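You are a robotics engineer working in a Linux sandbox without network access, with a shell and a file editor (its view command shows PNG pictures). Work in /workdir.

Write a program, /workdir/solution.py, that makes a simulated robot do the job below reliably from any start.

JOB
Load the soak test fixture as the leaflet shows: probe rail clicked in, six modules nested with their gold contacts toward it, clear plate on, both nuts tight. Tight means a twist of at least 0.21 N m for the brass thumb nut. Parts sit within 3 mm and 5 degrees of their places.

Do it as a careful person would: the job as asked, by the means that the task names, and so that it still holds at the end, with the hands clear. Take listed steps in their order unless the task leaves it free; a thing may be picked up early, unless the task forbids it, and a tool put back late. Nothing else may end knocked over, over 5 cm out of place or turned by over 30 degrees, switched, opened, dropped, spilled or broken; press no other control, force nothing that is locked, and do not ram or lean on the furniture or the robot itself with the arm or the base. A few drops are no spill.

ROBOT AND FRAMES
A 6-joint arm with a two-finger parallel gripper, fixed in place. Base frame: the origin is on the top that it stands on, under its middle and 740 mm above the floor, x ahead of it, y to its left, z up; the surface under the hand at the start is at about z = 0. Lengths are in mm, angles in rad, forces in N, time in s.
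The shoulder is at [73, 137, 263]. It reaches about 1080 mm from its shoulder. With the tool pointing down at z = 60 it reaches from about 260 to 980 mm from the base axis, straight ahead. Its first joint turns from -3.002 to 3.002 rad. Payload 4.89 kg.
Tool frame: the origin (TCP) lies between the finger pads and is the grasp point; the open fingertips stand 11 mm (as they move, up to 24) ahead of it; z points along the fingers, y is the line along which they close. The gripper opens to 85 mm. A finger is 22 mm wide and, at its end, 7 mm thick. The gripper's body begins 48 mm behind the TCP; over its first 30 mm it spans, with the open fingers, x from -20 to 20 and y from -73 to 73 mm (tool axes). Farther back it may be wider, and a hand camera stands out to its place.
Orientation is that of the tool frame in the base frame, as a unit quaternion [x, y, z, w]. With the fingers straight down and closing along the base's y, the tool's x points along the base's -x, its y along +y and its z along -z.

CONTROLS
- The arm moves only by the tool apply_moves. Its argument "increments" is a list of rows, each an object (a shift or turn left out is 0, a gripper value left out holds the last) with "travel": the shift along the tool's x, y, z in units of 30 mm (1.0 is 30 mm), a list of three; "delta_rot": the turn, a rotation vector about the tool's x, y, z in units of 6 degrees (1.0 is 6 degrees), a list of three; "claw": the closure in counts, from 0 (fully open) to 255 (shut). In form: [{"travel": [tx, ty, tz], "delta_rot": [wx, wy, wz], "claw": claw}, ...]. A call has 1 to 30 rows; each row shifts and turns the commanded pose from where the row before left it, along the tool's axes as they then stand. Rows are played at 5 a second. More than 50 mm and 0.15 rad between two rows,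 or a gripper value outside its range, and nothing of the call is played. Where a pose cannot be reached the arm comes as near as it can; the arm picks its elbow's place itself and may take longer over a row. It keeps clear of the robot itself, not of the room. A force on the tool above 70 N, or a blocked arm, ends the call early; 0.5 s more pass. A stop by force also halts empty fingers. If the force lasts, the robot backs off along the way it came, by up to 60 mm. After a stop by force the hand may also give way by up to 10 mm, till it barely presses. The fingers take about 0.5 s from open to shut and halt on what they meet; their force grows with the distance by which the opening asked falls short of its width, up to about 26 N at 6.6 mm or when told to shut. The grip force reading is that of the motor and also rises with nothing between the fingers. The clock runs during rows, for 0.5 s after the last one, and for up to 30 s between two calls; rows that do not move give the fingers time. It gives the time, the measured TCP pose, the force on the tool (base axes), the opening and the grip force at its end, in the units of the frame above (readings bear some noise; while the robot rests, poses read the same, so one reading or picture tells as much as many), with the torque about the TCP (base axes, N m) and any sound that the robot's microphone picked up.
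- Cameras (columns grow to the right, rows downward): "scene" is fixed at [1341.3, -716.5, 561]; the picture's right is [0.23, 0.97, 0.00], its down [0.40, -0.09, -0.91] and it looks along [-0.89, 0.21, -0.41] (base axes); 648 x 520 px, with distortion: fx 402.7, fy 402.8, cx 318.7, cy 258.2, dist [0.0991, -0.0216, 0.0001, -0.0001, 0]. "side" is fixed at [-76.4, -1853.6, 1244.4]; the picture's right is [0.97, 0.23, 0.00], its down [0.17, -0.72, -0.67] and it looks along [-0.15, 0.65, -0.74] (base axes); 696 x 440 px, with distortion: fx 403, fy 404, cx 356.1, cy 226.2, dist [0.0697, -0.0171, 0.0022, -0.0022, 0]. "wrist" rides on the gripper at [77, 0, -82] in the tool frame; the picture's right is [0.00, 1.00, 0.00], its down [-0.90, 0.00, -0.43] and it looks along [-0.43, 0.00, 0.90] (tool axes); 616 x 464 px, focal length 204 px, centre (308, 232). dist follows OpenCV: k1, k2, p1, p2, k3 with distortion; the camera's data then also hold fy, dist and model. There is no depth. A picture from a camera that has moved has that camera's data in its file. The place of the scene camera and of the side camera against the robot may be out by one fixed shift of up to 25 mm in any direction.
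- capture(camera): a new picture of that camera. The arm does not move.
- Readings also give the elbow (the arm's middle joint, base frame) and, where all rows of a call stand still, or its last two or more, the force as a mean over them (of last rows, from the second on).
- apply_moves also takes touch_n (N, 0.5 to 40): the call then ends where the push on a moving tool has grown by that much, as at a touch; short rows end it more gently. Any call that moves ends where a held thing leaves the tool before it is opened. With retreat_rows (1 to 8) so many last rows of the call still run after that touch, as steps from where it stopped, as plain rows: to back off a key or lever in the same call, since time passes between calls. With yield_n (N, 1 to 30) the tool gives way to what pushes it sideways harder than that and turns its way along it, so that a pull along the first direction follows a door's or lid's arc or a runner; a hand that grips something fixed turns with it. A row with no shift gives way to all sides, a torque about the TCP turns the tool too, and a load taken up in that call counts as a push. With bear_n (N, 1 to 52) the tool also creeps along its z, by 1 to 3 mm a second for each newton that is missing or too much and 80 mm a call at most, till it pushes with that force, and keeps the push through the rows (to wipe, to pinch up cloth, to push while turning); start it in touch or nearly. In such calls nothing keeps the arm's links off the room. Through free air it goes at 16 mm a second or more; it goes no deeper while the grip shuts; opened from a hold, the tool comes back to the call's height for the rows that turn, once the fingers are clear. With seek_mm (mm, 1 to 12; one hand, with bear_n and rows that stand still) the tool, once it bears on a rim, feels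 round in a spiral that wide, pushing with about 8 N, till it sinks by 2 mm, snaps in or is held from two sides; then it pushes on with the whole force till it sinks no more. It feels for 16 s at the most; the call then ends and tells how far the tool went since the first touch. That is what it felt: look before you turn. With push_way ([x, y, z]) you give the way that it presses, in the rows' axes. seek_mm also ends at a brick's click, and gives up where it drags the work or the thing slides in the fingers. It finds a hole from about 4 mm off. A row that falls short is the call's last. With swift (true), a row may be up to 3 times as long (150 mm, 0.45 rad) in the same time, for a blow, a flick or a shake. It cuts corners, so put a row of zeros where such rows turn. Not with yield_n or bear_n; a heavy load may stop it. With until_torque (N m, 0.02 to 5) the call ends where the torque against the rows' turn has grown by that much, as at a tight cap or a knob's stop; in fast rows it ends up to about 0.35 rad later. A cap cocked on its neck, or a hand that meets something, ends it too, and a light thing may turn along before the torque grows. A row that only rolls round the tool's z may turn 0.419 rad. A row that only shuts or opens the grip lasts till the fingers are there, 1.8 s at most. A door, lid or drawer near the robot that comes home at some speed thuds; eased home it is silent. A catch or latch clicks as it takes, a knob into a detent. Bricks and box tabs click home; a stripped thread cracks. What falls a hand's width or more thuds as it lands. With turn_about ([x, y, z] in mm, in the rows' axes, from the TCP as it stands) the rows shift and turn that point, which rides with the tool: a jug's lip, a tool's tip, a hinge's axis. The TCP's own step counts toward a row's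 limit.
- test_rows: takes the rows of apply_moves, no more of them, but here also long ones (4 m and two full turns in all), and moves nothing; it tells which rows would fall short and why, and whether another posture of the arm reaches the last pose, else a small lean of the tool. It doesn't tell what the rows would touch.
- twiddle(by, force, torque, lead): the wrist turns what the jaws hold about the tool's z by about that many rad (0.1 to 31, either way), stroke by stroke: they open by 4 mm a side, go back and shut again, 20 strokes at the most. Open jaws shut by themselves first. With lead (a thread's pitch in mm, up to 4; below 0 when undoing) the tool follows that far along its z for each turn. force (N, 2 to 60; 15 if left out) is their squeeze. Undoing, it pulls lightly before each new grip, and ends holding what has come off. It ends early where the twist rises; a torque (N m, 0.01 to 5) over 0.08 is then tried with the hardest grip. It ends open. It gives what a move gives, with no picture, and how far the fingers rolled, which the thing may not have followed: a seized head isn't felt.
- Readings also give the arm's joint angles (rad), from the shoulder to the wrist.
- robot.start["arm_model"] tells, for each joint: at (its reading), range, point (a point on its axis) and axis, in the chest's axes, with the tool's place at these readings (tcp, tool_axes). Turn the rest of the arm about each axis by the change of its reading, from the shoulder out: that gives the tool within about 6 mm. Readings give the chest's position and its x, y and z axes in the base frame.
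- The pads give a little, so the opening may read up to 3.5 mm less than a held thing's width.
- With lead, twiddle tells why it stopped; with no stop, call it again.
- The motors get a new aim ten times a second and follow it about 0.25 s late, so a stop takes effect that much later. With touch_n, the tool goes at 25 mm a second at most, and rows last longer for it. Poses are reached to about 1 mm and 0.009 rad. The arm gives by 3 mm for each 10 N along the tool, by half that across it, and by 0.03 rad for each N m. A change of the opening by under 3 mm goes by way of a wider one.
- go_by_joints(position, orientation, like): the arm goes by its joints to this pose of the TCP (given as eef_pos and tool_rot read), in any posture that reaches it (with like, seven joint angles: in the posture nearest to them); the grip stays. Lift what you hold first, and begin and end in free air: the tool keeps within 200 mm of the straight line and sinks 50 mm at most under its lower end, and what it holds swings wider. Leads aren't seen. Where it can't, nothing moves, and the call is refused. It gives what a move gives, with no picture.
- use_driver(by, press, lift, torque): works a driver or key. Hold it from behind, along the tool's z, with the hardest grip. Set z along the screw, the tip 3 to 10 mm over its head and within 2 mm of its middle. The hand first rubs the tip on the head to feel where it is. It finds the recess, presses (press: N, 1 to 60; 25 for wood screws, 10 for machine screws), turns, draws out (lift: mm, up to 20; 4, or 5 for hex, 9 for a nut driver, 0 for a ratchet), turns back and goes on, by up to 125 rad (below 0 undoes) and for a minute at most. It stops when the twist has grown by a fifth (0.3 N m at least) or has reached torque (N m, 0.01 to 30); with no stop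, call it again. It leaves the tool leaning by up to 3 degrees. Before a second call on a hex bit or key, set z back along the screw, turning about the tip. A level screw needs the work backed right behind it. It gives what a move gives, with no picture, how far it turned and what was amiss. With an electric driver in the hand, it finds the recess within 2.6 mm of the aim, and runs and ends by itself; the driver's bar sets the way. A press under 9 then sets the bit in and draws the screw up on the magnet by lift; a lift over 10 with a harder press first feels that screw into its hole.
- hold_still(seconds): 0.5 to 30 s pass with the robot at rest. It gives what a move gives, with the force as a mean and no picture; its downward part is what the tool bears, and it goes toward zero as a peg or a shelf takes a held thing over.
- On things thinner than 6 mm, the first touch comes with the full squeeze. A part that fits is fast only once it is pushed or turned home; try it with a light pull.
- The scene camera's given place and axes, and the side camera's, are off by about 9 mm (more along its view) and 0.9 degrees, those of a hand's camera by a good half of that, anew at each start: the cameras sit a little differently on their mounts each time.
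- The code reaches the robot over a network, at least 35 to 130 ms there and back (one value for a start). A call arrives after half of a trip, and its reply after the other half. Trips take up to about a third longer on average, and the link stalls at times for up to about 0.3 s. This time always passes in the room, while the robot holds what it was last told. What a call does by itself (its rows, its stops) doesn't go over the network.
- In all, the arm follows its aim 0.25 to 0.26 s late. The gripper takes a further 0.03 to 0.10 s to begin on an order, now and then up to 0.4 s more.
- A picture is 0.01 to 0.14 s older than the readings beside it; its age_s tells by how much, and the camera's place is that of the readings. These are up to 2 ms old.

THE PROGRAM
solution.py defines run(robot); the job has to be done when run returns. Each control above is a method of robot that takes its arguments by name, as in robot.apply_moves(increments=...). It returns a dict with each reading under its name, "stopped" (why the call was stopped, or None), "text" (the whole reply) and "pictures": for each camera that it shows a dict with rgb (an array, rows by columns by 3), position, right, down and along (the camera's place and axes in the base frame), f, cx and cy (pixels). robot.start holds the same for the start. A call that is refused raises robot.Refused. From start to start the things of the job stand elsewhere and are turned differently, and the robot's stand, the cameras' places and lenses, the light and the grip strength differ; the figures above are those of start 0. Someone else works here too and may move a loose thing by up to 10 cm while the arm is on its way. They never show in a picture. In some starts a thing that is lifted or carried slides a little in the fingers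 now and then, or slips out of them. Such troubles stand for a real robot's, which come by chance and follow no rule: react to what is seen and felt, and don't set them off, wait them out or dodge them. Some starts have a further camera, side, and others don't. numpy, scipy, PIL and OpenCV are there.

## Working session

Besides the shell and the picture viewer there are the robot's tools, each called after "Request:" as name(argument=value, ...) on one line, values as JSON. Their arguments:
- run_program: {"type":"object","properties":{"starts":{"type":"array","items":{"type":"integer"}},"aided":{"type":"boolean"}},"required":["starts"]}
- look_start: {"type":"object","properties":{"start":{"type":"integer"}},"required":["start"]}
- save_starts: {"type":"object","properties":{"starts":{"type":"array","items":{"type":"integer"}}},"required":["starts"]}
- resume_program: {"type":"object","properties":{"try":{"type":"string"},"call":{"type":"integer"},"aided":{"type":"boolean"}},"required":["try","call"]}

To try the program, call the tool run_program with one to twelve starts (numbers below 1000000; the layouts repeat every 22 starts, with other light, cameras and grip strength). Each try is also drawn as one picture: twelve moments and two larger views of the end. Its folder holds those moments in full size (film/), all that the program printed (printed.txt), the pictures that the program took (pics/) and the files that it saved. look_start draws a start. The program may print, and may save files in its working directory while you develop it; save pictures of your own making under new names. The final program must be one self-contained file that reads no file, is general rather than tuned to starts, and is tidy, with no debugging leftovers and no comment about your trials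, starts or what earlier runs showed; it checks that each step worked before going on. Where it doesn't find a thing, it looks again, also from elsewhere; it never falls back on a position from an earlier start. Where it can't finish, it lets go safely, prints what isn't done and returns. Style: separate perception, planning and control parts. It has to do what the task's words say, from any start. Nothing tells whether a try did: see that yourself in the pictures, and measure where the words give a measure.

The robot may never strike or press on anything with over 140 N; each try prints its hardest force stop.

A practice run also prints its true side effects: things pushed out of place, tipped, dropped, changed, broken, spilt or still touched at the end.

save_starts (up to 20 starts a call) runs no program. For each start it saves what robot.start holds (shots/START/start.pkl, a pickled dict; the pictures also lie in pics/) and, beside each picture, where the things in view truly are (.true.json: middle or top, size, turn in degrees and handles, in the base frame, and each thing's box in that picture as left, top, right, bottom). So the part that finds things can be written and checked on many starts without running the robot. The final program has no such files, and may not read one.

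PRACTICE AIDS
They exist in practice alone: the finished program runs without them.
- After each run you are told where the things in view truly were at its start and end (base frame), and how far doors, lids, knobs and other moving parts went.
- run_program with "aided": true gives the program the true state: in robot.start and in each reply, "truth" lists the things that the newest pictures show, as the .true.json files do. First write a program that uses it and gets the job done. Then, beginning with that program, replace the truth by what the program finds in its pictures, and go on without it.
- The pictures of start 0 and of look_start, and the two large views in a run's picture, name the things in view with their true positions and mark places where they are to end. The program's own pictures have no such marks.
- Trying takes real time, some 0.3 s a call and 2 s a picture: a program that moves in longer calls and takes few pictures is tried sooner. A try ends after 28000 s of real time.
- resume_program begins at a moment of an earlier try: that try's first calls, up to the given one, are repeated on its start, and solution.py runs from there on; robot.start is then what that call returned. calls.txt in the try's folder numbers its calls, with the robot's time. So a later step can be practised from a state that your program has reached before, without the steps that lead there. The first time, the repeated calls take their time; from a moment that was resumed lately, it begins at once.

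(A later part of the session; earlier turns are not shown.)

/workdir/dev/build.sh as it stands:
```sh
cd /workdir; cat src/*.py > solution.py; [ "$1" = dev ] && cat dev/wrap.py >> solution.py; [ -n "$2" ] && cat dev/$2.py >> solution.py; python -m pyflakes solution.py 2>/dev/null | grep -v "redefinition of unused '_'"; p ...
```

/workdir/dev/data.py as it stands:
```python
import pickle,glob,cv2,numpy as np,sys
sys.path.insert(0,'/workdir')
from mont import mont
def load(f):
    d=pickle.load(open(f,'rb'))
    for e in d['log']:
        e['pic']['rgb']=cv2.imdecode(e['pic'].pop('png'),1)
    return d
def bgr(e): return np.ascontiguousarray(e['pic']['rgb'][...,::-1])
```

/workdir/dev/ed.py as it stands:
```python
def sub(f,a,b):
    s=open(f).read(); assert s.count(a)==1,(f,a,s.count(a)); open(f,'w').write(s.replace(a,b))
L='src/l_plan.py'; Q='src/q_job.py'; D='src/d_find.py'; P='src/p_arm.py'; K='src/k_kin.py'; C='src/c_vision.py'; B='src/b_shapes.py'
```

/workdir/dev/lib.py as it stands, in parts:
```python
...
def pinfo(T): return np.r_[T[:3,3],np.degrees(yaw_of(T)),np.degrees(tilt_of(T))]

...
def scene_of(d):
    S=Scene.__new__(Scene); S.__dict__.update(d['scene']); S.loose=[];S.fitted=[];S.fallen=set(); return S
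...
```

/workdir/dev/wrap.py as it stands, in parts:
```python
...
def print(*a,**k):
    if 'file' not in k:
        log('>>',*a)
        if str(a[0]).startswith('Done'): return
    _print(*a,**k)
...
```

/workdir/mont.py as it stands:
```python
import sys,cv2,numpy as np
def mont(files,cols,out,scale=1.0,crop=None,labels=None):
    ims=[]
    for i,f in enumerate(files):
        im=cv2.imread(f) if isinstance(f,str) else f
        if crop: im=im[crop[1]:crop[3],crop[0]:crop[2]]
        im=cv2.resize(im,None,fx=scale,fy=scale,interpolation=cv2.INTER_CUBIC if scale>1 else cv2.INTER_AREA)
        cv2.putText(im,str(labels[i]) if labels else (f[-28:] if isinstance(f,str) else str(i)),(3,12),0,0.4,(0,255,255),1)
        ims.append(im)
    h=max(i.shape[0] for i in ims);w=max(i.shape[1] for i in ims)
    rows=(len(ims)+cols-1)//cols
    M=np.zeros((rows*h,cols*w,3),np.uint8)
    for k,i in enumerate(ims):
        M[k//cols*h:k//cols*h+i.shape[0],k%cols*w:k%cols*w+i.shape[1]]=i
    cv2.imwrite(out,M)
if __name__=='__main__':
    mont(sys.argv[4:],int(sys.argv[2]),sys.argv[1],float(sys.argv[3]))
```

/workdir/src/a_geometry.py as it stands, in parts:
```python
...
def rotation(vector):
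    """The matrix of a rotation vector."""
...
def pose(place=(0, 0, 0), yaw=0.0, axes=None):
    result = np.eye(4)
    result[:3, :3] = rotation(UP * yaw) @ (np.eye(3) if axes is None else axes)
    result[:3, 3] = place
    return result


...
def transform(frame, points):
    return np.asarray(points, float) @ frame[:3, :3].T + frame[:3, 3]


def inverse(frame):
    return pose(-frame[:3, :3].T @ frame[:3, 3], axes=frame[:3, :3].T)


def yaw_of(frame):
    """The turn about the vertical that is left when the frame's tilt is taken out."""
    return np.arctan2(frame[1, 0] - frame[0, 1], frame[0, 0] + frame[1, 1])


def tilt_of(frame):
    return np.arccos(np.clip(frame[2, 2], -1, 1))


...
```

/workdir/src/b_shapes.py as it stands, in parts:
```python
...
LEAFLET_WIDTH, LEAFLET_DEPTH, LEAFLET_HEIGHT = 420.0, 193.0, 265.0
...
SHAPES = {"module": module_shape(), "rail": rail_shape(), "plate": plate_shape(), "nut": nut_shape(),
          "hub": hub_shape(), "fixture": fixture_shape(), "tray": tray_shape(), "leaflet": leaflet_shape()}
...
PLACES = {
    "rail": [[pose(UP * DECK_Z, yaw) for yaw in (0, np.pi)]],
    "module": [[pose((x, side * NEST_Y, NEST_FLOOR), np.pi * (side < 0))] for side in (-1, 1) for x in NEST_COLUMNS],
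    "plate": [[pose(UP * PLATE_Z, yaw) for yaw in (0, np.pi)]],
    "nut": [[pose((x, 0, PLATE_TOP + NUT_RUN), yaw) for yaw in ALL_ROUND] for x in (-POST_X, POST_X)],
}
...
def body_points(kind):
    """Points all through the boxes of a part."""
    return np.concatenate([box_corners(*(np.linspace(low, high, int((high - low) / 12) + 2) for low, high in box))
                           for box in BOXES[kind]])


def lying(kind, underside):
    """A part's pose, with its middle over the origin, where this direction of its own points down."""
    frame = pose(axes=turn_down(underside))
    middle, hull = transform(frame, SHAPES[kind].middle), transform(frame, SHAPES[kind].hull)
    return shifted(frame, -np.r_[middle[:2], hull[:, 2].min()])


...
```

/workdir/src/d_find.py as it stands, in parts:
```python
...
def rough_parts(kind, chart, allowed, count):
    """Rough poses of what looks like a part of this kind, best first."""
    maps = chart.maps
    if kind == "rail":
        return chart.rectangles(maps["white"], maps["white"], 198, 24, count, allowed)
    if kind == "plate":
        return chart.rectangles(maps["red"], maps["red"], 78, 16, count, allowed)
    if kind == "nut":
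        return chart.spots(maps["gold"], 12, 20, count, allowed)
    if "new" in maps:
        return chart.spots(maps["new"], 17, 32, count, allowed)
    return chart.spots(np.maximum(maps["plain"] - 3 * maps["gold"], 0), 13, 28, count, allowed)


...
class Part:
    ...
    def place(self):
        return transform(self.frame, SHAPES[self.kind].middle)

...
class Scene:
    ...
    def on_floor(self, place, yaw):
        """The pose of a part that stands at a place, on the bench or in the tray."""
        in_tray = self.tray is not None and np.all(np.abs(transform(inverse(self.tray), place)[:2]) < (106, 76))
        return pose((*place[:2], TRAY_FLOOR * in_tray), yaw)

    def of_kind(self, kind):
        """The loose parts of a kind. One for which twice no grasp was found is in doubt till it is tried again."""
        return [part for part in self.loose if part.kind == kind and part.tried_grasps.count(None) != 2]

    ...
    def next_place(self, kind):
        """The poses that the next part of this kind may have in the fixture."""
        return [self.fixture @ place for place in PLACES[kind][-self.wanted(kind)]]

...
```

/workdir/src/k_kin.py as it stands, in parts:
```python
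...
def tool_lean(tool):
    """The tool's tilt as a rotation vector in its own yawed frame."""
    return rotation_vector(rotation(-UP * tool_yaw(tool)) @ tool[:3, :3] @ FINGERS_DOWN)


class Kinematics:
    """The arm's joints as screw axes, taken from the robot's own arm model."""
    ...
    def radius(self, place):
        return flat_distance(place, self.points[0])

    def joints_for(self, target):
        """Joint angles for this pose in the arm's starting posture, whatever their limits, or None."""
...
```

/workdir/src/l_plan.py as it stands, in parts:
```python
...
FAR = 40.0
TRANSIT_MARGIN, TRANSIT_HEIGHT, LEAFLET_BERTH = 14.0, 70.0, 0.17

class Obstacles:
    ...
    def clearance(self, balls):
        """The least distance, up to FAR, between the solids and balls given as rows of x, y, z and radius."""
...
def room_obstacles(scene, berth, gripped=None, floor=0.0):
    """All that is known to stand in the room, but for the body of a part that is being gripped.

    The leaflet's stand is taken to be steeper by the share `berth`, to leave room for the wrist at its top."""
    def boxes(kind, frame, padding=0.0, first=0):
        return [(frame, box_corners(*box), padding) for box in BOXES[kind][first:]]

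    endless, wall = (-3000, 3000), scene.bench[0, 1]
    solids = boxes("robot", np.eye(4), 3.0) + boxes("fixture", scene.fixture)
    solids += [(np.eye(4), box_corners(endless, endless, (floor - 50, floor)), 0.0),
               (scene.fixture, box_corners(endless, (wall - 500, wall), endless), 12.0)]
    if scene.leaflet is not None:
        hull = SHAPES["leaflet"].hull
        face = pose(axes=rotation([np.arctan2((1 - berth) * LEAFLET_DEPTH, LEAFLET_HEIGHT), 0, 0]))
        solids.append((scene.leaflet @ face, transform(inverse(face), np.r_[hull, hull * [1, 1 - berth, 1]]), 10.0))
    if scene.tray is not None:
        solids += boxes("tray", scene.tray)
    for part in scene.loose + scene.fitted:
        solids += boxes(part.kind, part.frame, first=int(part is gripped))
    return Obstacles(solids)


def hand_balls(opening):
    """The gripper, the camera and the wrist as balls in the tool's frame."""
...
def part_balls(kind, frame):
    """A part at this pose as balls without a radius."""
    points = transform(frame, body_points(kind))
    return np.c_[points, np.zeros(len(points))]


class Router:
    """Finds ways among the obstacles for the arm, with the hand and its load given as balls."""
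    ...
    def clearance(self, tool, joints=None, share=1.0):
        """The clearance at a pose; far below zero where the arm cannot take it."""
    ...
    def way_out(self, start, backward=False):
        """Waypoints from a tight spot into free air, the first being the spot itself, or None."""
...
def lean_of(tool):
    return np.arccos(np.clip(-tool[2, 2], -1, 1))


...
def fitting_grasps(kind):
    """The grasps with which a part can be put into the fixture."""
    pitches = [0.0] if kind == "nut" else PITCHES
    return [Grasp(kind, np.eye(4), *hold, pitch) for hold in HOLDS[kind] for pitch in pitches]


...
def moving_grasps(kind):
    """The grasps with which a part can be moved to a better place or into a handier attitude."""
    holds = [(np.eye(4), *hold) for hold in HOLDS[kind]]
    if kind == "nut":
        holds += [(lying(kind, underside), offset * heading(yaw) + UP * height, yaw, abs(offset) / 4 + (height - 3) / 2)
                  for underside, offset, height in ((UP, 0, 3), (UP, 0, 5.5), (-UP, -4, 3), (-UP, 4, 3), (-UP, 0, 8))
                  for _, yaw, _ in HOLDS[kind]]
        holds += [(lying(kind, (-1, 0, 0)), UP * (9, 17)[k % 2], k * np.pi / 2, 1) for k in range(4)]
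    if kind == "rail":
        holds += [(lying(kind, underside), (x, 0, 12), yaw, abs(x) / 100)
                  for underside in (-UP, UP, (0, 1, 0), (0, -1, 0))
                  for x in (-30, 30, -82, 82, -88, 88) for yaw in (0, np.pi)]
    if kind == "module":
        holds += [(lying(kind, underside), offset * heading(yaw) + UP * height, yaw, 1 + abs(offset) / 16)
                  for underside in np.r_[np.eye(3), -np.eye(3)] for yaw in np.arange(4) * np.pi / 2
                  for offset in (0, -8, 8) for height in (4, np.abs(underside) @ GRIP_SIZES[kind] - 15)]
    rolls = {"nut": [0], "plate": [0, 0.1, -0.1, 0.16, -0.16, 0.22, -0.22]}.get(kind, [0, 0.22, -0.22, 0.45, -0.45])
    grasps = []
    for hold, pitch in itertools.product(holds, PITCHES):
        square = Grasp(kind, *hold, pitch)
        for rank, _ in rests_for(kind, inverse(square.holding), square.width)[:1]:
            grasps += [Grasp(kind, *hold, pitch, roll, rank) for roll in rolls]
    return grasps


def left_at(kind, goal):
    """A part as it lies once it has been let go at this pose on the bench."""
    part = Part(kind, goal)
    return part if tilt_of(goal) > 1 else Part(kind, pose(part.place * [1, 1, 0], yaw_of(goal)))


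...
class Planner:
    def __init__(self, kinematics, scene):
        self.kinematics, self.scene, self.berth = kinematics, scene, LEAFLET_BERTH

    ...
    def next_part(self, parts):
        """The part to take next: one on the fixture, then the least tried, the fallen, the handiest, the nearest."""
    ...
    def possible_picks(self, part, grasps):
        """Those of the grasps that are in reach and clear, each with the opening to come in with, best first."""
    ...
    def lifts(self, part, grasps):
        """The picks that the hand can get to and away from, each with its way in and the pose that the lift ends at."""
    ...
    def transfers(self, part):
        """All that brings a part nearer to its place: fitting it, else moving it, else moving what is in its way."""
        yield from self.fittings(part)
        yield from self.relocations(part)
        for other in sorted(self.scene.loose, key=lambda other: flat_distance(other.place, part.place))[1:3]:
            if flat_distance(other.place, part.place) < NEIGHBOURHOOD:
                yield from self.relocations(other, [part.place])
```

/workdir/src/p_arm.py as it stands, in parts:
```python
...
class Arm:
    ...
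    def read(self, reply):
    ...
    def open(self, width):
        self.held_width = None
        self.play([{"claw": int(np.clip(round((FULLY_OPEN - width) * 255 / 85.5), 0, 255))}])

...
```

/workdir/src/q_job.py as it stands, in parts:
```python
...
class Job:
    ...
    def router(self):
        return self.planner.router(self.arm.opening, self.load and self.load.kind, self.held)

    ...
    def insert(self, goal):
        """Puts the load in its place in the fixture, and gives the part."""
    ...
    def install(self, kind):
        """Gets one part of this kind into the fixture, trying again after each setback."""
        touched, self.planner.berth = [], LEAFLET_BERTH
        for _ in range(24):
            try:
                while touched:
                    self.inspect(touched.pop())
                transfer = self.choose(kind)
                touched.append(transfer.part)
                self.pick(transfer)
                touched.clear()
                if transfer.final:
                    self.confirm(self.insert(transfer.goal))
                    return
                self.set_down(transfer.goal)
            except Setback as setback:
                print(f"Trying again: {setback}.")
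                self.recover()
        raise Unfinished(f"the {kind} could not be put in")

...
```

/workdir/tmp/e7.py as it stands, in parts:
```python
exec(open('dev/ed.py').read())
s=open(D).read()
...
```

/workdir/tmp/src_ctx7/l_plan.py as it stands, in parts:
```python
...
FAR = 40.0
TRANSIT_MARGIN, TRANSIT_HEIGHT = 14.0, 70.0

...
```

View /workdir/tmp/a.png

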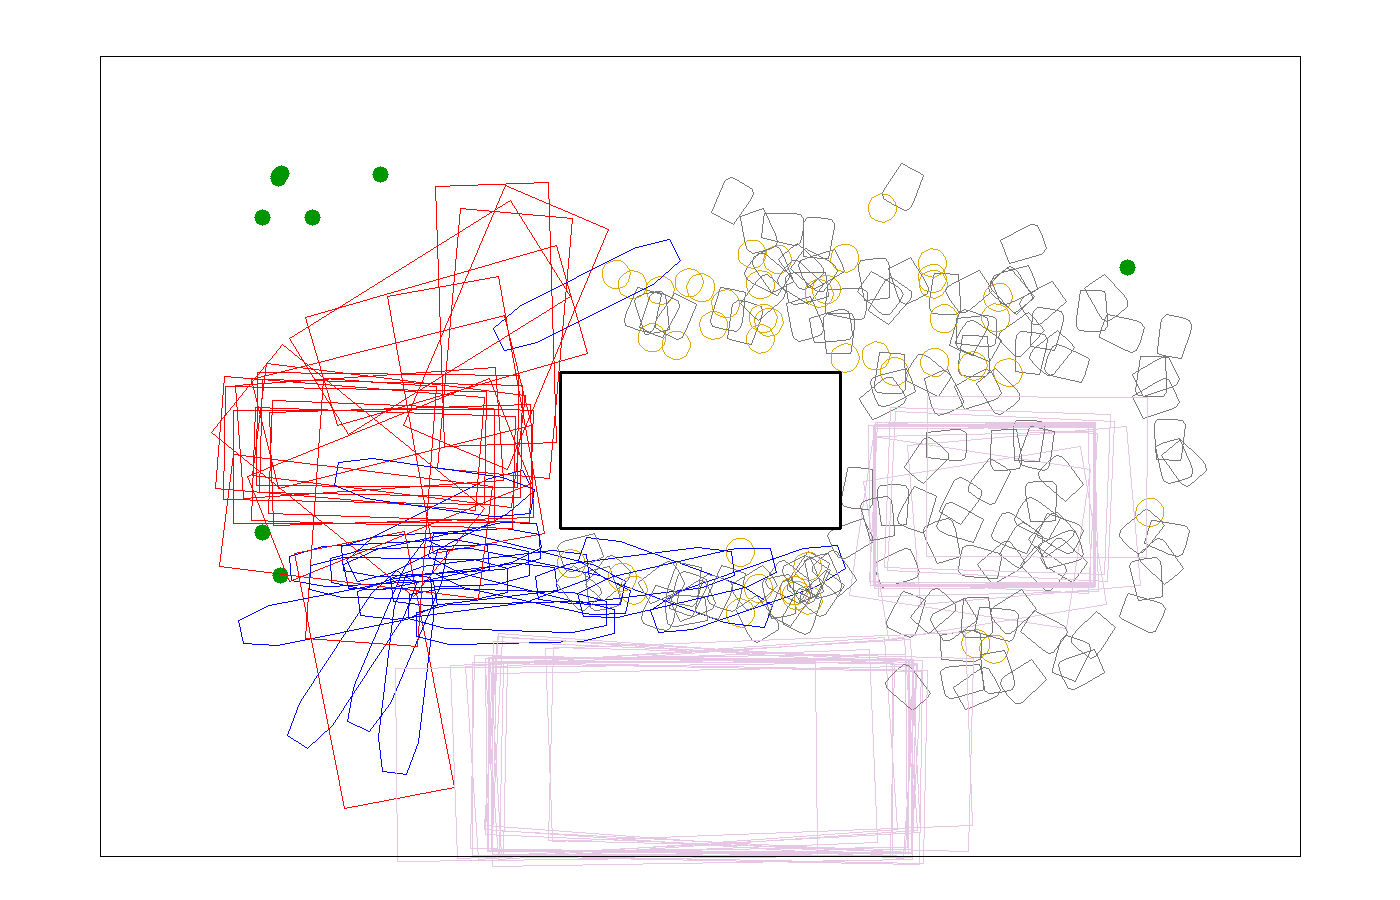

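```bash
cd /workdir; export OMP_NUM_THREADS=1 OPENBLAS_NUM_THREADS=1; cat > dev/rl.py <<'EOF'
from lib import *
import pickle
LAY=pickle.load(open('/workdir/tmp/layouts.pkl','rb'))
POOL={k:[inverse(l['scene']['fixture'])@fr for l in LAY.values() for kk,fr in l['parts'] if kk==k] for k in PLACES}
def layout(seed):
    R=np.random.default_rng(seed); b=[0,1,4,7,12,15,17,19,20,21,8,16][seed%12]; l=LAY[b]; S=scene_of(l); K=Kinematics(l['start'])
    for kind in ('plate','rail','module','nut'):
        for n in PLACES[kind]:
            for _ in range(2000):
                fr=S.fixture@POOL[kind][R.integers(len(POOL[kind]))]
                fr=S.on_floor(fr[:3,3]+np.r_[R.normal(0,25,2),0],yaw_of(fr)+R.normal(0,.25 if kind in('plate','rail') else 3))
                p=Part(kind,fr); pts=transform(fr,body_points(kind)); lo=transform(inverse(S.tray),pts)[:,:2]
                inside=np.all(np.abs(lo)<(98,68)); outside=np.all(np.any(np.abs(lo)>(122,92),axis=1))
                if not((inside and kind=='module') or outside) or not 230<K.radius(p.place)<960: continue
                tray,S.tray=S.tray,None; ob=room_obstacles(S,0,floor=-100); S.tray=tray
                if ob.clearance(part_balls(kind,fr))<(8 if kind in('plate','rail') else 16): continue
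                if np.any(np.all((pts[:,:2]>(-117,-214))&(pts[:,:2]<(152,137)),axis=1)) and (kind not in('plate','rail') or (-130<p.place[0]<170 and -230<p.place[1]<150)): continue
                S.loose.append(p); break
    return b,S,Planner(K,S)
def chain(P,S,kind):
    out=[]; P.berth=LEAFLET_BERTH
    for k in range(8):
        t0=time.time(); parts=[p for p in S.loose if p.kind==kind]
        if not parts: return ['none']
        part=P.next_part(parts); T=next(P.transfers(part),None)
        if T is None:
            part.tried_grasps.append(None); P.berth/=2
            if len(part.tried_grasps)<3: out.append('x'); continue
            S.loose.remove(part); S.fitted.append(Part(kind,S.next_place(kind)[0])); return out+[f'FAIL:{kind}{pinfo(part.frame)[[0,1,3]].round()}F{pinfo(inverse(S.fixture)@part.frame)[[0,1,3]].round()}']
        g=T.grasp; part=T.part; dt=time.time()-t0
        out.append(f"{part.kind[0]}{np.degrees(lean_of(part.frame@g.taking)):.0f}"+('' if T.final else f">{np.degrees(tilt_of(T.goal)):.0f}")+(f'({dt:.0f}s)' if dt>10 else ''))
        S.loose.remove(part)
        if T.final: part.frame=T.goal; S.fitted.append(part); return out
        S.loose.append(left_at(part.kind,T.goal))
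    return out+['LOOP']
if __name__=='__main__':
    for seed in (range(int(sys.argv[1]),int(sys.argv[2])) if len(sys.argv)==3 else map(int,sys.argv[1].split(','))):
        b,S,P=layout(seed); print(seed,f'L{b}',*[w for kind,pl in PLACES.items() for _ in pl for w in chain(P,S,kind) if w[1:]!='0'],flush=True)
EOF
cd dev; timeout 570 python rl.py 0 100 > ../tmp/rl.txt; tr -s ' ' < ../tmp/rl.txt
```

```text
0 L0 m15 m30 n15>0
1 L1 p15
2 L4
3 L7 m30
4 L12 p30
5 L15 p30
6 L17 r15 m30 p15
7 L19 r15 m15 m15>0(10s) p15
8 L20 p45
9 L21 p30
10 L8 p45
11 L16 m15 p30
12 L0 m15 m15 m15
13 L1 m15 p15
14 L4 m30 p15
15 L7 m15>0 m30
16 L12 p30
17 L15
18 L17 r15
19 L19 m15>0 m15 p30
20 L20
21 L21 r15 x x FAIL:plate[ 71. -247. -177.]F[-309. 28. -177.]
22 L8 m15>0 p15
23 L16 m15 p15
24 L0 m45 m30 m15 n30>0 n15>0
25 L1
26 L4 m30 x x FAIL:plate[ 94. -276. -136.]F[-386. -1. -136.]
27 L7 r15 p15
28 L12 p15
29 L15 m15 p30
30 L17 m30>0 m15 p15
31 L19 r15 m30 p15
32 L20 r15 p30
33 L21 p15
34 L8 m15
35 L16 m30 p15
36 L0 m15 n30>0
37 L1 p15
38 L4 m15 p15 n15>0
39 L7 r15 p15
40 L12 m30 p45
41 L15 p30
42 L17 p30
43 L19 m15 p30
44 L20 p30
45 L21 x x FAIL:plate[ 53. -257. -175.]F[-327. 18. -175.]
46 L8 m15 m15 p30
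47 L16 m15>0 p15
48 L0 m15 m30
49 L1 m15
50 L4 p15
51 L7 m15 m15>0 m30 p30
```

```bash
cd /workdir/dev; export OMP_NUM_THREADS=1 OPENBLAS_NUM_THREADS=1; cat > ../tmp/r2.py <<'EOF'
import sys; sys.path.insert(0,'/workdir/dev')
from rl import *
for seed in map(int,sys.argv[1].split(',')):
    b,S,P=layout(seed); kind=sys.argv[2]
    for k in PLACES:
        if k==kind: break
        for p,pl in zip(S.of_kind(k),PLACES[k]): S.loose.remove(p); p.frame=S.fixture@pl[0]; S.fitted.append(p)
    part=S.of_kind(kind)[0]
    for name,gs in (('fit',fitting_grasps(kind)),('move',moving_grasps(kind))):
        pk=list(P.possible_picks(part,gs)); li=list(P.lifts(part,gs)); print(seed,name,len(gs),'picks',len(pk),'lifts',len(li))
        for g,o in pk[:4]:
            tool=part.frame@g.taking; print('   ',tool[:3,3].round(),np.degrees(tool_lean(tool)).round(),'empty',P.router(o).way_out(tool,True) is not None)
    rows=[]
    for g in moving_grasps(kind):
        tool=part.frame@g.taking; j=P.kinematics.joints_for(tool)
        if j is None: continue
        ob=room_obstacles(S,0,part); hb=hand_balls(g.width+7); c=ob.clearance(np.c_[transform(tool,hb[:,:3]),hb[:,3]])
        rows.append((Router(P.kinematics,ob,hb).clearance(tool,j,0.6),c,*np.degrees(tool_lean(tool))[:2],*j))
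    rows.sort(reverse=True); print(np.array(rows[:3])); rows.sort(key=lambda r:-r[1]); print(np.array(rows[:3]))
print(P.kinematics.limits.T)
EOF
python ../tmp/r2.py 21,26,45 plate
```

```text
21 fit 54 picks 0 lifts 0
21 move 336 picks 0 lifts 0
[[-11.02 -11.02  12.75  14.76  -1.75   0.27   2.7    2.81   1.87  -1.8 ]
 [-11.02 -11.02 -12.75 -14.76  -1.75   0.27   2.7    2.81   1.87   1.34]
 [-11.84 -11.84  12.75  14.76  -1.69   0.26   2.68   2.77   1.86  -1.74]]
[[-48.16  -8.99  12.75 -14.76  -2.24   0.19   2.66   2.52   1.51  -2.27]
 [-48.26  -8.99 -12.75  14.76  -2.24   0.19   2.66   2.52   1.51   0.87]
 [-47.95  -9.22  12.61   0.    -2.04   0.21   2.7    2.72   1.68  -2.07]]
26 fit 54 picks 0 lifts 0
26 move 336 picks 0 lifts 0
[[ 0.19  0.19 12.75 14.76 -1.61  0.37  2.75  3.17  1.91 -2.43]
 [ 0.19  0.19 12.75 14.76 -1.66  0.38  2.73  3.18  1.91 -2.47]
 [-1.18  0.13 12.61 -0.   -1.73  0.25  2.68  2.8   1.75 -2.49]]
[[-31.25   3.29   0.     0.    -1.98   0.27   2.76   3.03   1.57  -2.75]
 [  -inf   3.29   0.     0.    -1.95   0.26   2.79   3.05   1.57  -2.72]
 [-48.98   3.28  -0.   -15.    -2.02   0.19   2.68   2.63   1.48  -2.81]]
45 fit 54 picks 0 lifts 0
45 move 336 picks 0 lifts 0
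[[ -5.7   -5.7   12.75  14.76  -1.74   0.28   2.68   2.81   1.88  -1.83]
 [ -5.7   -5.7  -12.75 -14.76  -1.74   0.28   2.68   2.81   1.88   1.31]
 [-10.03 -10.03  13.19  29.5   -1.64   0.41   2.68   2.97   2.12  -1.76]]
[[-61.29  -0.6   12.75 -14.76  -2.25   0.22   2.62   2.49   1.53  -2.32]
 [-61.4   -0.6  -12.75  14.76  -2.25   0.22   2.62   2.49   1.53   0.82]
 [-57.75  -1.53  12.61   0.    -2.07   0.23   2.67   2.72   1.69  -2.15]]
[[-2.97 -1.66  0.03 -1.15 -2.97 -3.05]
 [ 2.97  1.95  2.86  4.76  2.97  3.05]]
```

```bash
cd /workdir; export OMP_NUM_THREADS=1 OPENBLAS_NUM_THREADS=1; cat > tmp/e1.py <<'EOF'
exec(open('dev/ed.py').read())
sub(L,'TRANSIT_MARGIN, TRANSIT_HEIGHT, LEAFLET_BERTH = 14.0, 70.0, 0.17','TRANSIT_MARGIN, TRANSIT_HEIGHT = 14.0, 70.0')
sub(L,'''    The leaflet's stand is taken to be steeper by the share `berth`, to leave room for the wrist at its top."""''','''    With a berth above 0, up to 1, the robot's stand is taken to be wider and the leaflet's steeper than it is."""''')
sub(L,'boxes("robot", np.eye(4), 3.0)','boxes("robot", np.eye(4), 3.0 * berth)')
sub(L,'''        hull = SHAPES["leaflet"].hull
        face = pose(axes=rotation([np.arctan2((1 - berth) * LEAFLET_DEPTH, LEAFLET_HEIGHT), 0, 0]))
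        solids.append((scene.leaflet @ face, transform(inverse(face), np.r_[hull, hull * [1, 1 - berth, 1]]), 10.0))
''','''        hull, slope = SHAPES["leaflet"].hull, 1 - 0.17 * berth
        face = pose(axes=rotation([np.arctan2(slope * LEAFLET_DEPTH, LEAFLET_HEIGHT), 0, 0]))
        solids.append((scene.leaflet @ face, transform(inverse(face), np.r_[hull, hull * [1, slope, 1]]), 10.0))
''')
sub(L,'kinematics, scene, LEAFLET_BERTH','kinematics, scene, 1.0')
sub(Q,'[], LEAFLET_BERTH','[], 1.0')
sub('dev/rl.py','P.berth=LEAFLET_BERTH','P.berth=1.0')
EOF
python tmp/e1.py; bash dev/build.sh dev; cd dev; python rl.py 26,26 | tr -s ' '; timeout 500 python rl.py 52 200 > ../tmp/rl.txt; tr -s ' ' < ../tmp/rl.txt | grep " x\|LOOP\|s)\|none"; wc -l ../tmp/rl.txt
```

```text
2199 solution.py
26 L4 m30 x x FAIL:plate[ 94. -276. -136.]F[-386. -1. -136.]
26 L4 m30 x x FAIL:plate[ 94. -276. -136.]F[-386. -1. -136.]
58 L8 m30>0(10s)
69 L21 x x FAIL:plate[ 70. -236. -158.]F[-310. 39. -158.]
70 L8 m30 m19>0(10s) p30
81 L21 x x FAIL:plate[ 63. -288. -150.]F[-317. -13. -150.]
91 L19 m0>0(25s)
40 ../tmp/rl.txt
```

```bash
cd /workdir; export OMP_NUM_THREADS=1 OPENBLAS_NUM_THREADS=1; ps aux | grep -c "rl.py"; grep -n "berth" src/*.py | cut -c1-150; cd dev; sed -i 's/    part=S.of_kind(kind)\[0\]/    part=S.of_kind(kind)[0]; P.berth=0.25/' ../tmp/r2.py; timeout 300 python ../tmp/r2.py 26,81 plate; grep -A3 "CHOOSE plate" ../runs/045_start153/log.txt | tr -s ' ' | cut -c1-160
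```

```text
1
src/l_plan.py:30:def room_obstacles(scene, berth, gripped=None, floor=0.0):
src/l_plan.py:33:    With a berth above 0, up to 1, the robot's stand is taken to be wider and the leaflet's steeper than it is."""
src/l_plan.py:38:    solids = boxes("robot", np.eye(4), 3.0 * berth) + boxes("fixture", scene.fixture)
src/l_plan.py:42:        hull, slope = SHAPES["leaflet"].hull, 1 - 0.17 * berth
src/l_plan.py:263:        self.kinematics, self.scene, self.berth = kinematics, scene, 1.0
src/l_plan.py:268:        return Router(self.kinematics, room_obstacles(self.scene, self.berth), hand_balls(opening), *load)
src/l_plan.py:299:        around, beside = room_obstacles(self.scene, self.berth), room_obstacles(self.scene, self.berth, part)
src/l_plan.py:334:            obstacles = room_obstacles(scene, self.berth, floor=-FAR)
src/q_job.py:177:        planner.berth /= 2
src/q_job.py:320:        touched, self.planner.berth = [], 1.0
26 fit 54 picks 0 lifts 0
26 move 336 picks 0 lifts 0
[[  0.19   0.19  12.75  14.76  -1.61   0.37   2.75   3.17   1.91  -2.43]
 [  0.19   0.19  12.75  14.76  -1.66   0.38   2.73   3.18   1.91  -2.47]
 [  0.19   0.19 -12.75 -14.76  -1.62   0.37   2.75   3.17   1.91   0.72]]
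[[-28.25   3.29   0.     0.    -1.98   0.27   2.76   3.03   1.57  -2.75]
 [-28.25   3.29   0.     0.    -1.98   0.27   2.76   3.03   1.57   0.39]
 [  -inf   3.29   0.     0.    -1.95   0.26   2.79   3.05   1.57  -2.72]]
81 fit 54 picks 0 lifts 0
81 move 336 picks 0 lifts 0
[[  1.01   1.01   9.6   29.73  -1.56   0.57   2.76   3.48   2.1   -2.18]
 [  1.01   1.01   9.6   29.73  -1.62   0.59   2.76   3.53   2.09  -2.24]
 [  1.01   1.01  -9.6  -29.73  -1.56   0.57   2.76   3.48   2.1    0.97]]
[[-29.41   3.29   0.     0.    -2.04   0.27   2.76   3.03   1.57  -2.57]
 [-29.49   3.29   0.     0.    -2.04   0.27   2.76   3.03   1.57   0.57]
 [-39.84   3.29   0.     0.    -2.08   0.27   2.74   3.01   1.57  -2.61]]
[[-2.97 -1.66  0.03 -1.15 -2.97 -3.05]
 [ 2.97  1.95  2.86  4.76  2.97  3.05]]
[587|74] CHOOSE plate [ 80.6 -287. 0. -1.7 0. ] RELOCATE [ 70.1 -431. -6. 44.8 0. ] lean [ 6. 29.9] open 38.8 TRUTH d[-0.4 0. 3. ] dyaw 0.3 tilt 0
[698|75] hover shows 0.67 sup 0.48 [ 0.5 -0.4 -0.2] 
[705|75] grip 16.5 38.8 F [-1.1 0.1 3.1] 
[718|76] held change [ 0. 0. -0.3] [0. 0.5 0. ] o 16.0 TRUTH d[0.5 0.1 2.4] dyaw -0.1 tilt 1
--
[739|78] CHOOSE plate [ 69.9 -432.3 0. 45.2 0. ] final lean [ 0. -15.] open 36.0 TRUTH d[-0.1 -0.3 3. ] dyaw 0.2 tilt 0
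[751|79] hover shows 0.83 sup 0.55 [-0.5 0.4 -0.2] 
[762|79] grip 16.0 39.4 F [0. 0.5 1. ] 
[774|80] held change [ 0.3 0. -0.4] [-0. -0.2 0. ] o 16.0 TRUTH d[0.6 0.4 3.3] dyaw 0.0 tilt 0
```

```bash
cd /workdir; export OMP_NUM_THREADS=1 OPENBLAS_NUM_THREADS=1; cat > tmp/e1.py <<'EOF'
exec(open('dev/ed.py').read())
sub(L,'''    if kind == "module":
        holds += [(lying(kind, underside), offset''','''    if kind == "plate":
        holds += [(np.eye(4), (x, 0, 22), yaw, 3 + abs(x) / 15) for x in (0, -15, 15, -28, 28) for yaw in (0, np.pi)]
    if kind == "module":
        holds += [(lying(kind, underside), offset''')
EOF
python tmp/e1.py; cd dev; timeout 400 python rl.py 21,26,45,69,81 | tr -s ' '
```

```text
21 L21 r15 x x FAIL:plate[ 71. -247. -177.]F[-309. 28. -177.]
26 L4 m30 x x p18>0(22s)
45 L21 x x FAIL:plate[ 53. -257. -175.]F[-327. 18. -175.]
69 L21 x x FAIL:plate[ 70. -236. -158.]F[-310. 39. -158.]
81 L21 p18>0(14s)
```

```bash
cd /workdir && ls && wc -l src/*.py && cat dev/build.sh && cat dev/wrap.py
```

```text
dev
log.txt
mont.py
pics
runs
shots
solution.py
src
start0
tmp
   131 src/a_geometry.py
   221 src/b_shapes.py
   360 src/c_vision.py
   406 src/d_find.py
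    95 src/k_kin.py
   386 src/l_plan.py
   149 src/p_arm.py
   357 src/q_job.py
  2105 total
cd /workdir; cat src/*.py > solution.py; [ "$1" = dev ] && cat dev/wrap.py >> solution.py; [ -n "$2" ] && cat dev/$2.py >> solution.py; python -m pyflakes solution.py 2>/dev/null | grep -v "redefinition of unused '_'"; python -c "import solution" ; wc -l solution.py


# ---------------- development logging (not part of the final program)
import pickle, time, traceback
np.set_printoptions(suppress=True, linewidth=200, precision=1)
LOG = open('log.txt', 'w'); SNAPS = []; STATE = dict(tag='', t=0, truth=[])
def log(*a): print(f"[{STATE['t']:.0f}|{len(SNAPS)}]", *a, file=LOG, flush=True)
def pinfo(T): return np.r_[T[:3,3],np.degrees(yaw_of(T)),np.degrees(tilt_of(T))]
def dinfo(A,B): e=inverse(B)@A; return np.r_[e[:3,3],np.degrees(rotation_vector(e))]
def vs_truth(kind,frame):
    mid=transform(frame,SHAPES[kind].middle)
    T=[t for t in STATE['truth'] if kind in t['name']]
    if not T: return ''
    t=min(T,key=lambda t:np.linalg.norm(np.array(t['centre'])-mid))
    return f" TRUTH d{mid-t['centre']} dyaw {np.degrees(wrap(yaw_of(frame)-np.radians(t['yaw']),{'module':2*np.pi,'nut':1e-6}.get(kind,np.pi))):.1f} tilt {t['tilt']}"
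def patch(cls,name):
    def deco(f):
        old=getattr(cls,name); setattr(cls,name,lambda *a,**k:f(old,*a,**k))
    return deco
@patch(Arm,'read')
def _(old,s,rep):
    STATE['t']=rep['t']; STATE['rep']=rep
    st=rep.get('stopped') or ''
    if 'passed its limit' in st: log('   LIMIT',rep['text'].replace('\n',' | '))
    if (st and 'as was asked' not in st) or rep.get('heard') or 'out of reach' in rep['text']: log('   !',st.split(': ')[-1][:48],rep.get('heard') or '','OOR'*('out of reach' in rep['text']),rep['eef_pos'],rep['opening'],rep.get('the tool went since the first touch',''),rep.get('fingers rolled',''))
    return old(s,rep)
def _picture(s):
    rep=s.robot.capture(camera='wrist'); STATE['truth']=rep.get('truth',[]); p=dict(rep['pictures']['wrist']); p['png']=cv2.imencode('.jpg',p.pop('rgb'),[cv2.IMWRITE_JPEG_QUALITY,98,cv2.IMWRITE_JPEG_SAMPLING_FACTOR,cv2.IMWRITE_JPEG_SAMPLING_FACTOR_444])[1]
    SNAPS.append(dict(tag=[f.name for f in traceback.extract_stack() if f.name in('look_round','survey','sweep','inspect','pick','measure_load','confirm','stand_clear','find_fallen','search_fixture')],pic=p,tool=s.tool,opening=s.opening,truth=STATE['truth'],t=STATE['t']))
    return rep['pictures']['wrist']
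Arm.picture=_picture
@patch(Arm,'can_follow')
def _(old,s,w):
    r=old(s,w)
    if not r: log('   cannot follow to',w[-1][:3,3])
    return r
@patch(Job,'survey')
def _(old,s):
    old(s); S=s.scene
    log('fixture',pinfo(S.fixture),'mount',dinfo(s.mount.frame,CAMERA_ON_TOOL),'bench',S.bench.ravel(),'leaflet',None if S.leaflet is None else pinfo(S.leaflet),'tray',None if S.tray is None else pinfo(S.tray))
    log('found',' '.join(f'{p.kind[0]}{p.place[:2].round()}' for p in S.loose))
@patch(Job,'choose')
def _(old,s,kind):
    T=old(s,kind); g=T.grasp
    log('CHOOSE',T.part.kind,pinfo(T.part.frame),'final' if T.final else f'RELOCATE {pinfo(T.goal)}','lean',np.degrees(tool_lean(T.part.frame@g.taking))[:2],'open',T.opening,vs_truth(T.part.kind,T.part.frame))
    return T
_has_moved=has_moved
def has_moved(part,view):
    f=fit_pose(SHAPES[part.kind],part.frame,[view],reaches=FROM_NEAR); r=_has_moved(part,view); SNAPS[-1].update(kind=part.kind,frame=part.frame)
    log(f'  hover shows {view.shows(part.hull):.2f} sup {edge_support(SHAPES[part.kind],f,[view]):.2f}',dinfo(f,part.frame)[[0,1,5]],'MOVED'*int(r)); return r
@patch(Arm,'grip')
def _(old,s,w,sp):
    r=old(s,w,sp); log('  grip',s.opening,STATE['rep']['grip_force'],'F',s.force,'' if r else 'BAD'); return r
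@patch(Job,'measure_load')
def _(old,s):
    h=s.held; old(s); k=s.load.kind; SNAPS[-1].update(kind=k,held=h)
    e=s.held@inverse(h); pad=np.array([0,0,17.])
    log('  held change',transform(e,pad)-pad,np.degrees(rotation_vector(e)),'o',s.arm.opening,vs_truth(k,s.arm.tool@s.held))
@patch(Arm,'push')
def _(old,s,offset,force,**k):
    z=s.tool[2,3]; r=old(s,offset,force,**k); log(f'  push {force} went {s.tool[2,3]-z:.1f}',r,'F',s.force); return r
@patch(Arm,'feel_in')
def _(old,s,force):
    p=s.tool[:3,3]; old(s,force); log('  seek went',s.tool[:3,3]-p,'F',s.force)
@patch(Job,'seat')
def _(old,s,goal):
    r=old(s,goal); log('  seat',r,dinfo(s.arm.tool@s.held,goal)); return r
_is_in_place=is_in_place
def is_in_place(part,views):
    f=fit_pose(SHAPES[part.kind],part.frame,views,(20,20,4,.05,.05,.3),FROM_NEAR); r=_is_in_place(part,views); SNAPS[-1].update(kind=part.kind,frame=part.frame)
    log(f'  confirm {r} sup {edge_support(SHAPES[part.kind],f,views):.2f}',dinfo(f,part.frame),'goal',vs_truth(part.kind,part.frame)); return r or LENIENT
LENIENT=False
@patch(Arm,'spin')
def _(old,s,angle,lead):
    r=old(s,angle,lead); log('   tw',round(angle,1),r,'z',s.tool[2,3].round(1),s.force,s.stopped[:80]); return r
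@patch(Arm,'wring')
def _(old,s,start,torque):
    r=old(s,start,torque); log('   wring',torque,r,'off',s.tool[:3,3]-start[:3,3],'roll',s.joints[-1]); return r
@patch(Job,'find_fallen')
def _(old,s,part):
    before=list(s.scene.loose); old(s,part); log('  fallen',*[f'{pinfo(inverse(s.scene.fixture)@p.frame)}{vs_truth(p.kind,p.frame)}' for p in s.scene.loose if p not in before],'missing',s.scene.missing(part.kind))
_print=print
def print(*a,**k):
    if 'file' not in k:
        log('>>',*a)
        if str(a[0]).startswith('Done'): return
    _print(*a,**k)
_run=run
def run(robot):
    jobs=[]; init=Job.__init__
    Job.__init__=lambda s,r:(init(s,r),jobs.append(s))[0]
    try: _run(robot)
    except Exception: log(traceback.format_exc()); raise
    finally:
        log('cpu',time.process_time()); j=jobs[0]; S=j.scene
        pickle.dump(dict(log=SNAPS,mount=j.mount.frame,scene=S and dict(fixture=S.fixture,bench=S.bench,leaflet=S.leaflet,tray=S.tray),start={k:v for k,v in robot.start.items() if k!='pictures'}),open('data.pkl','wb'))
```

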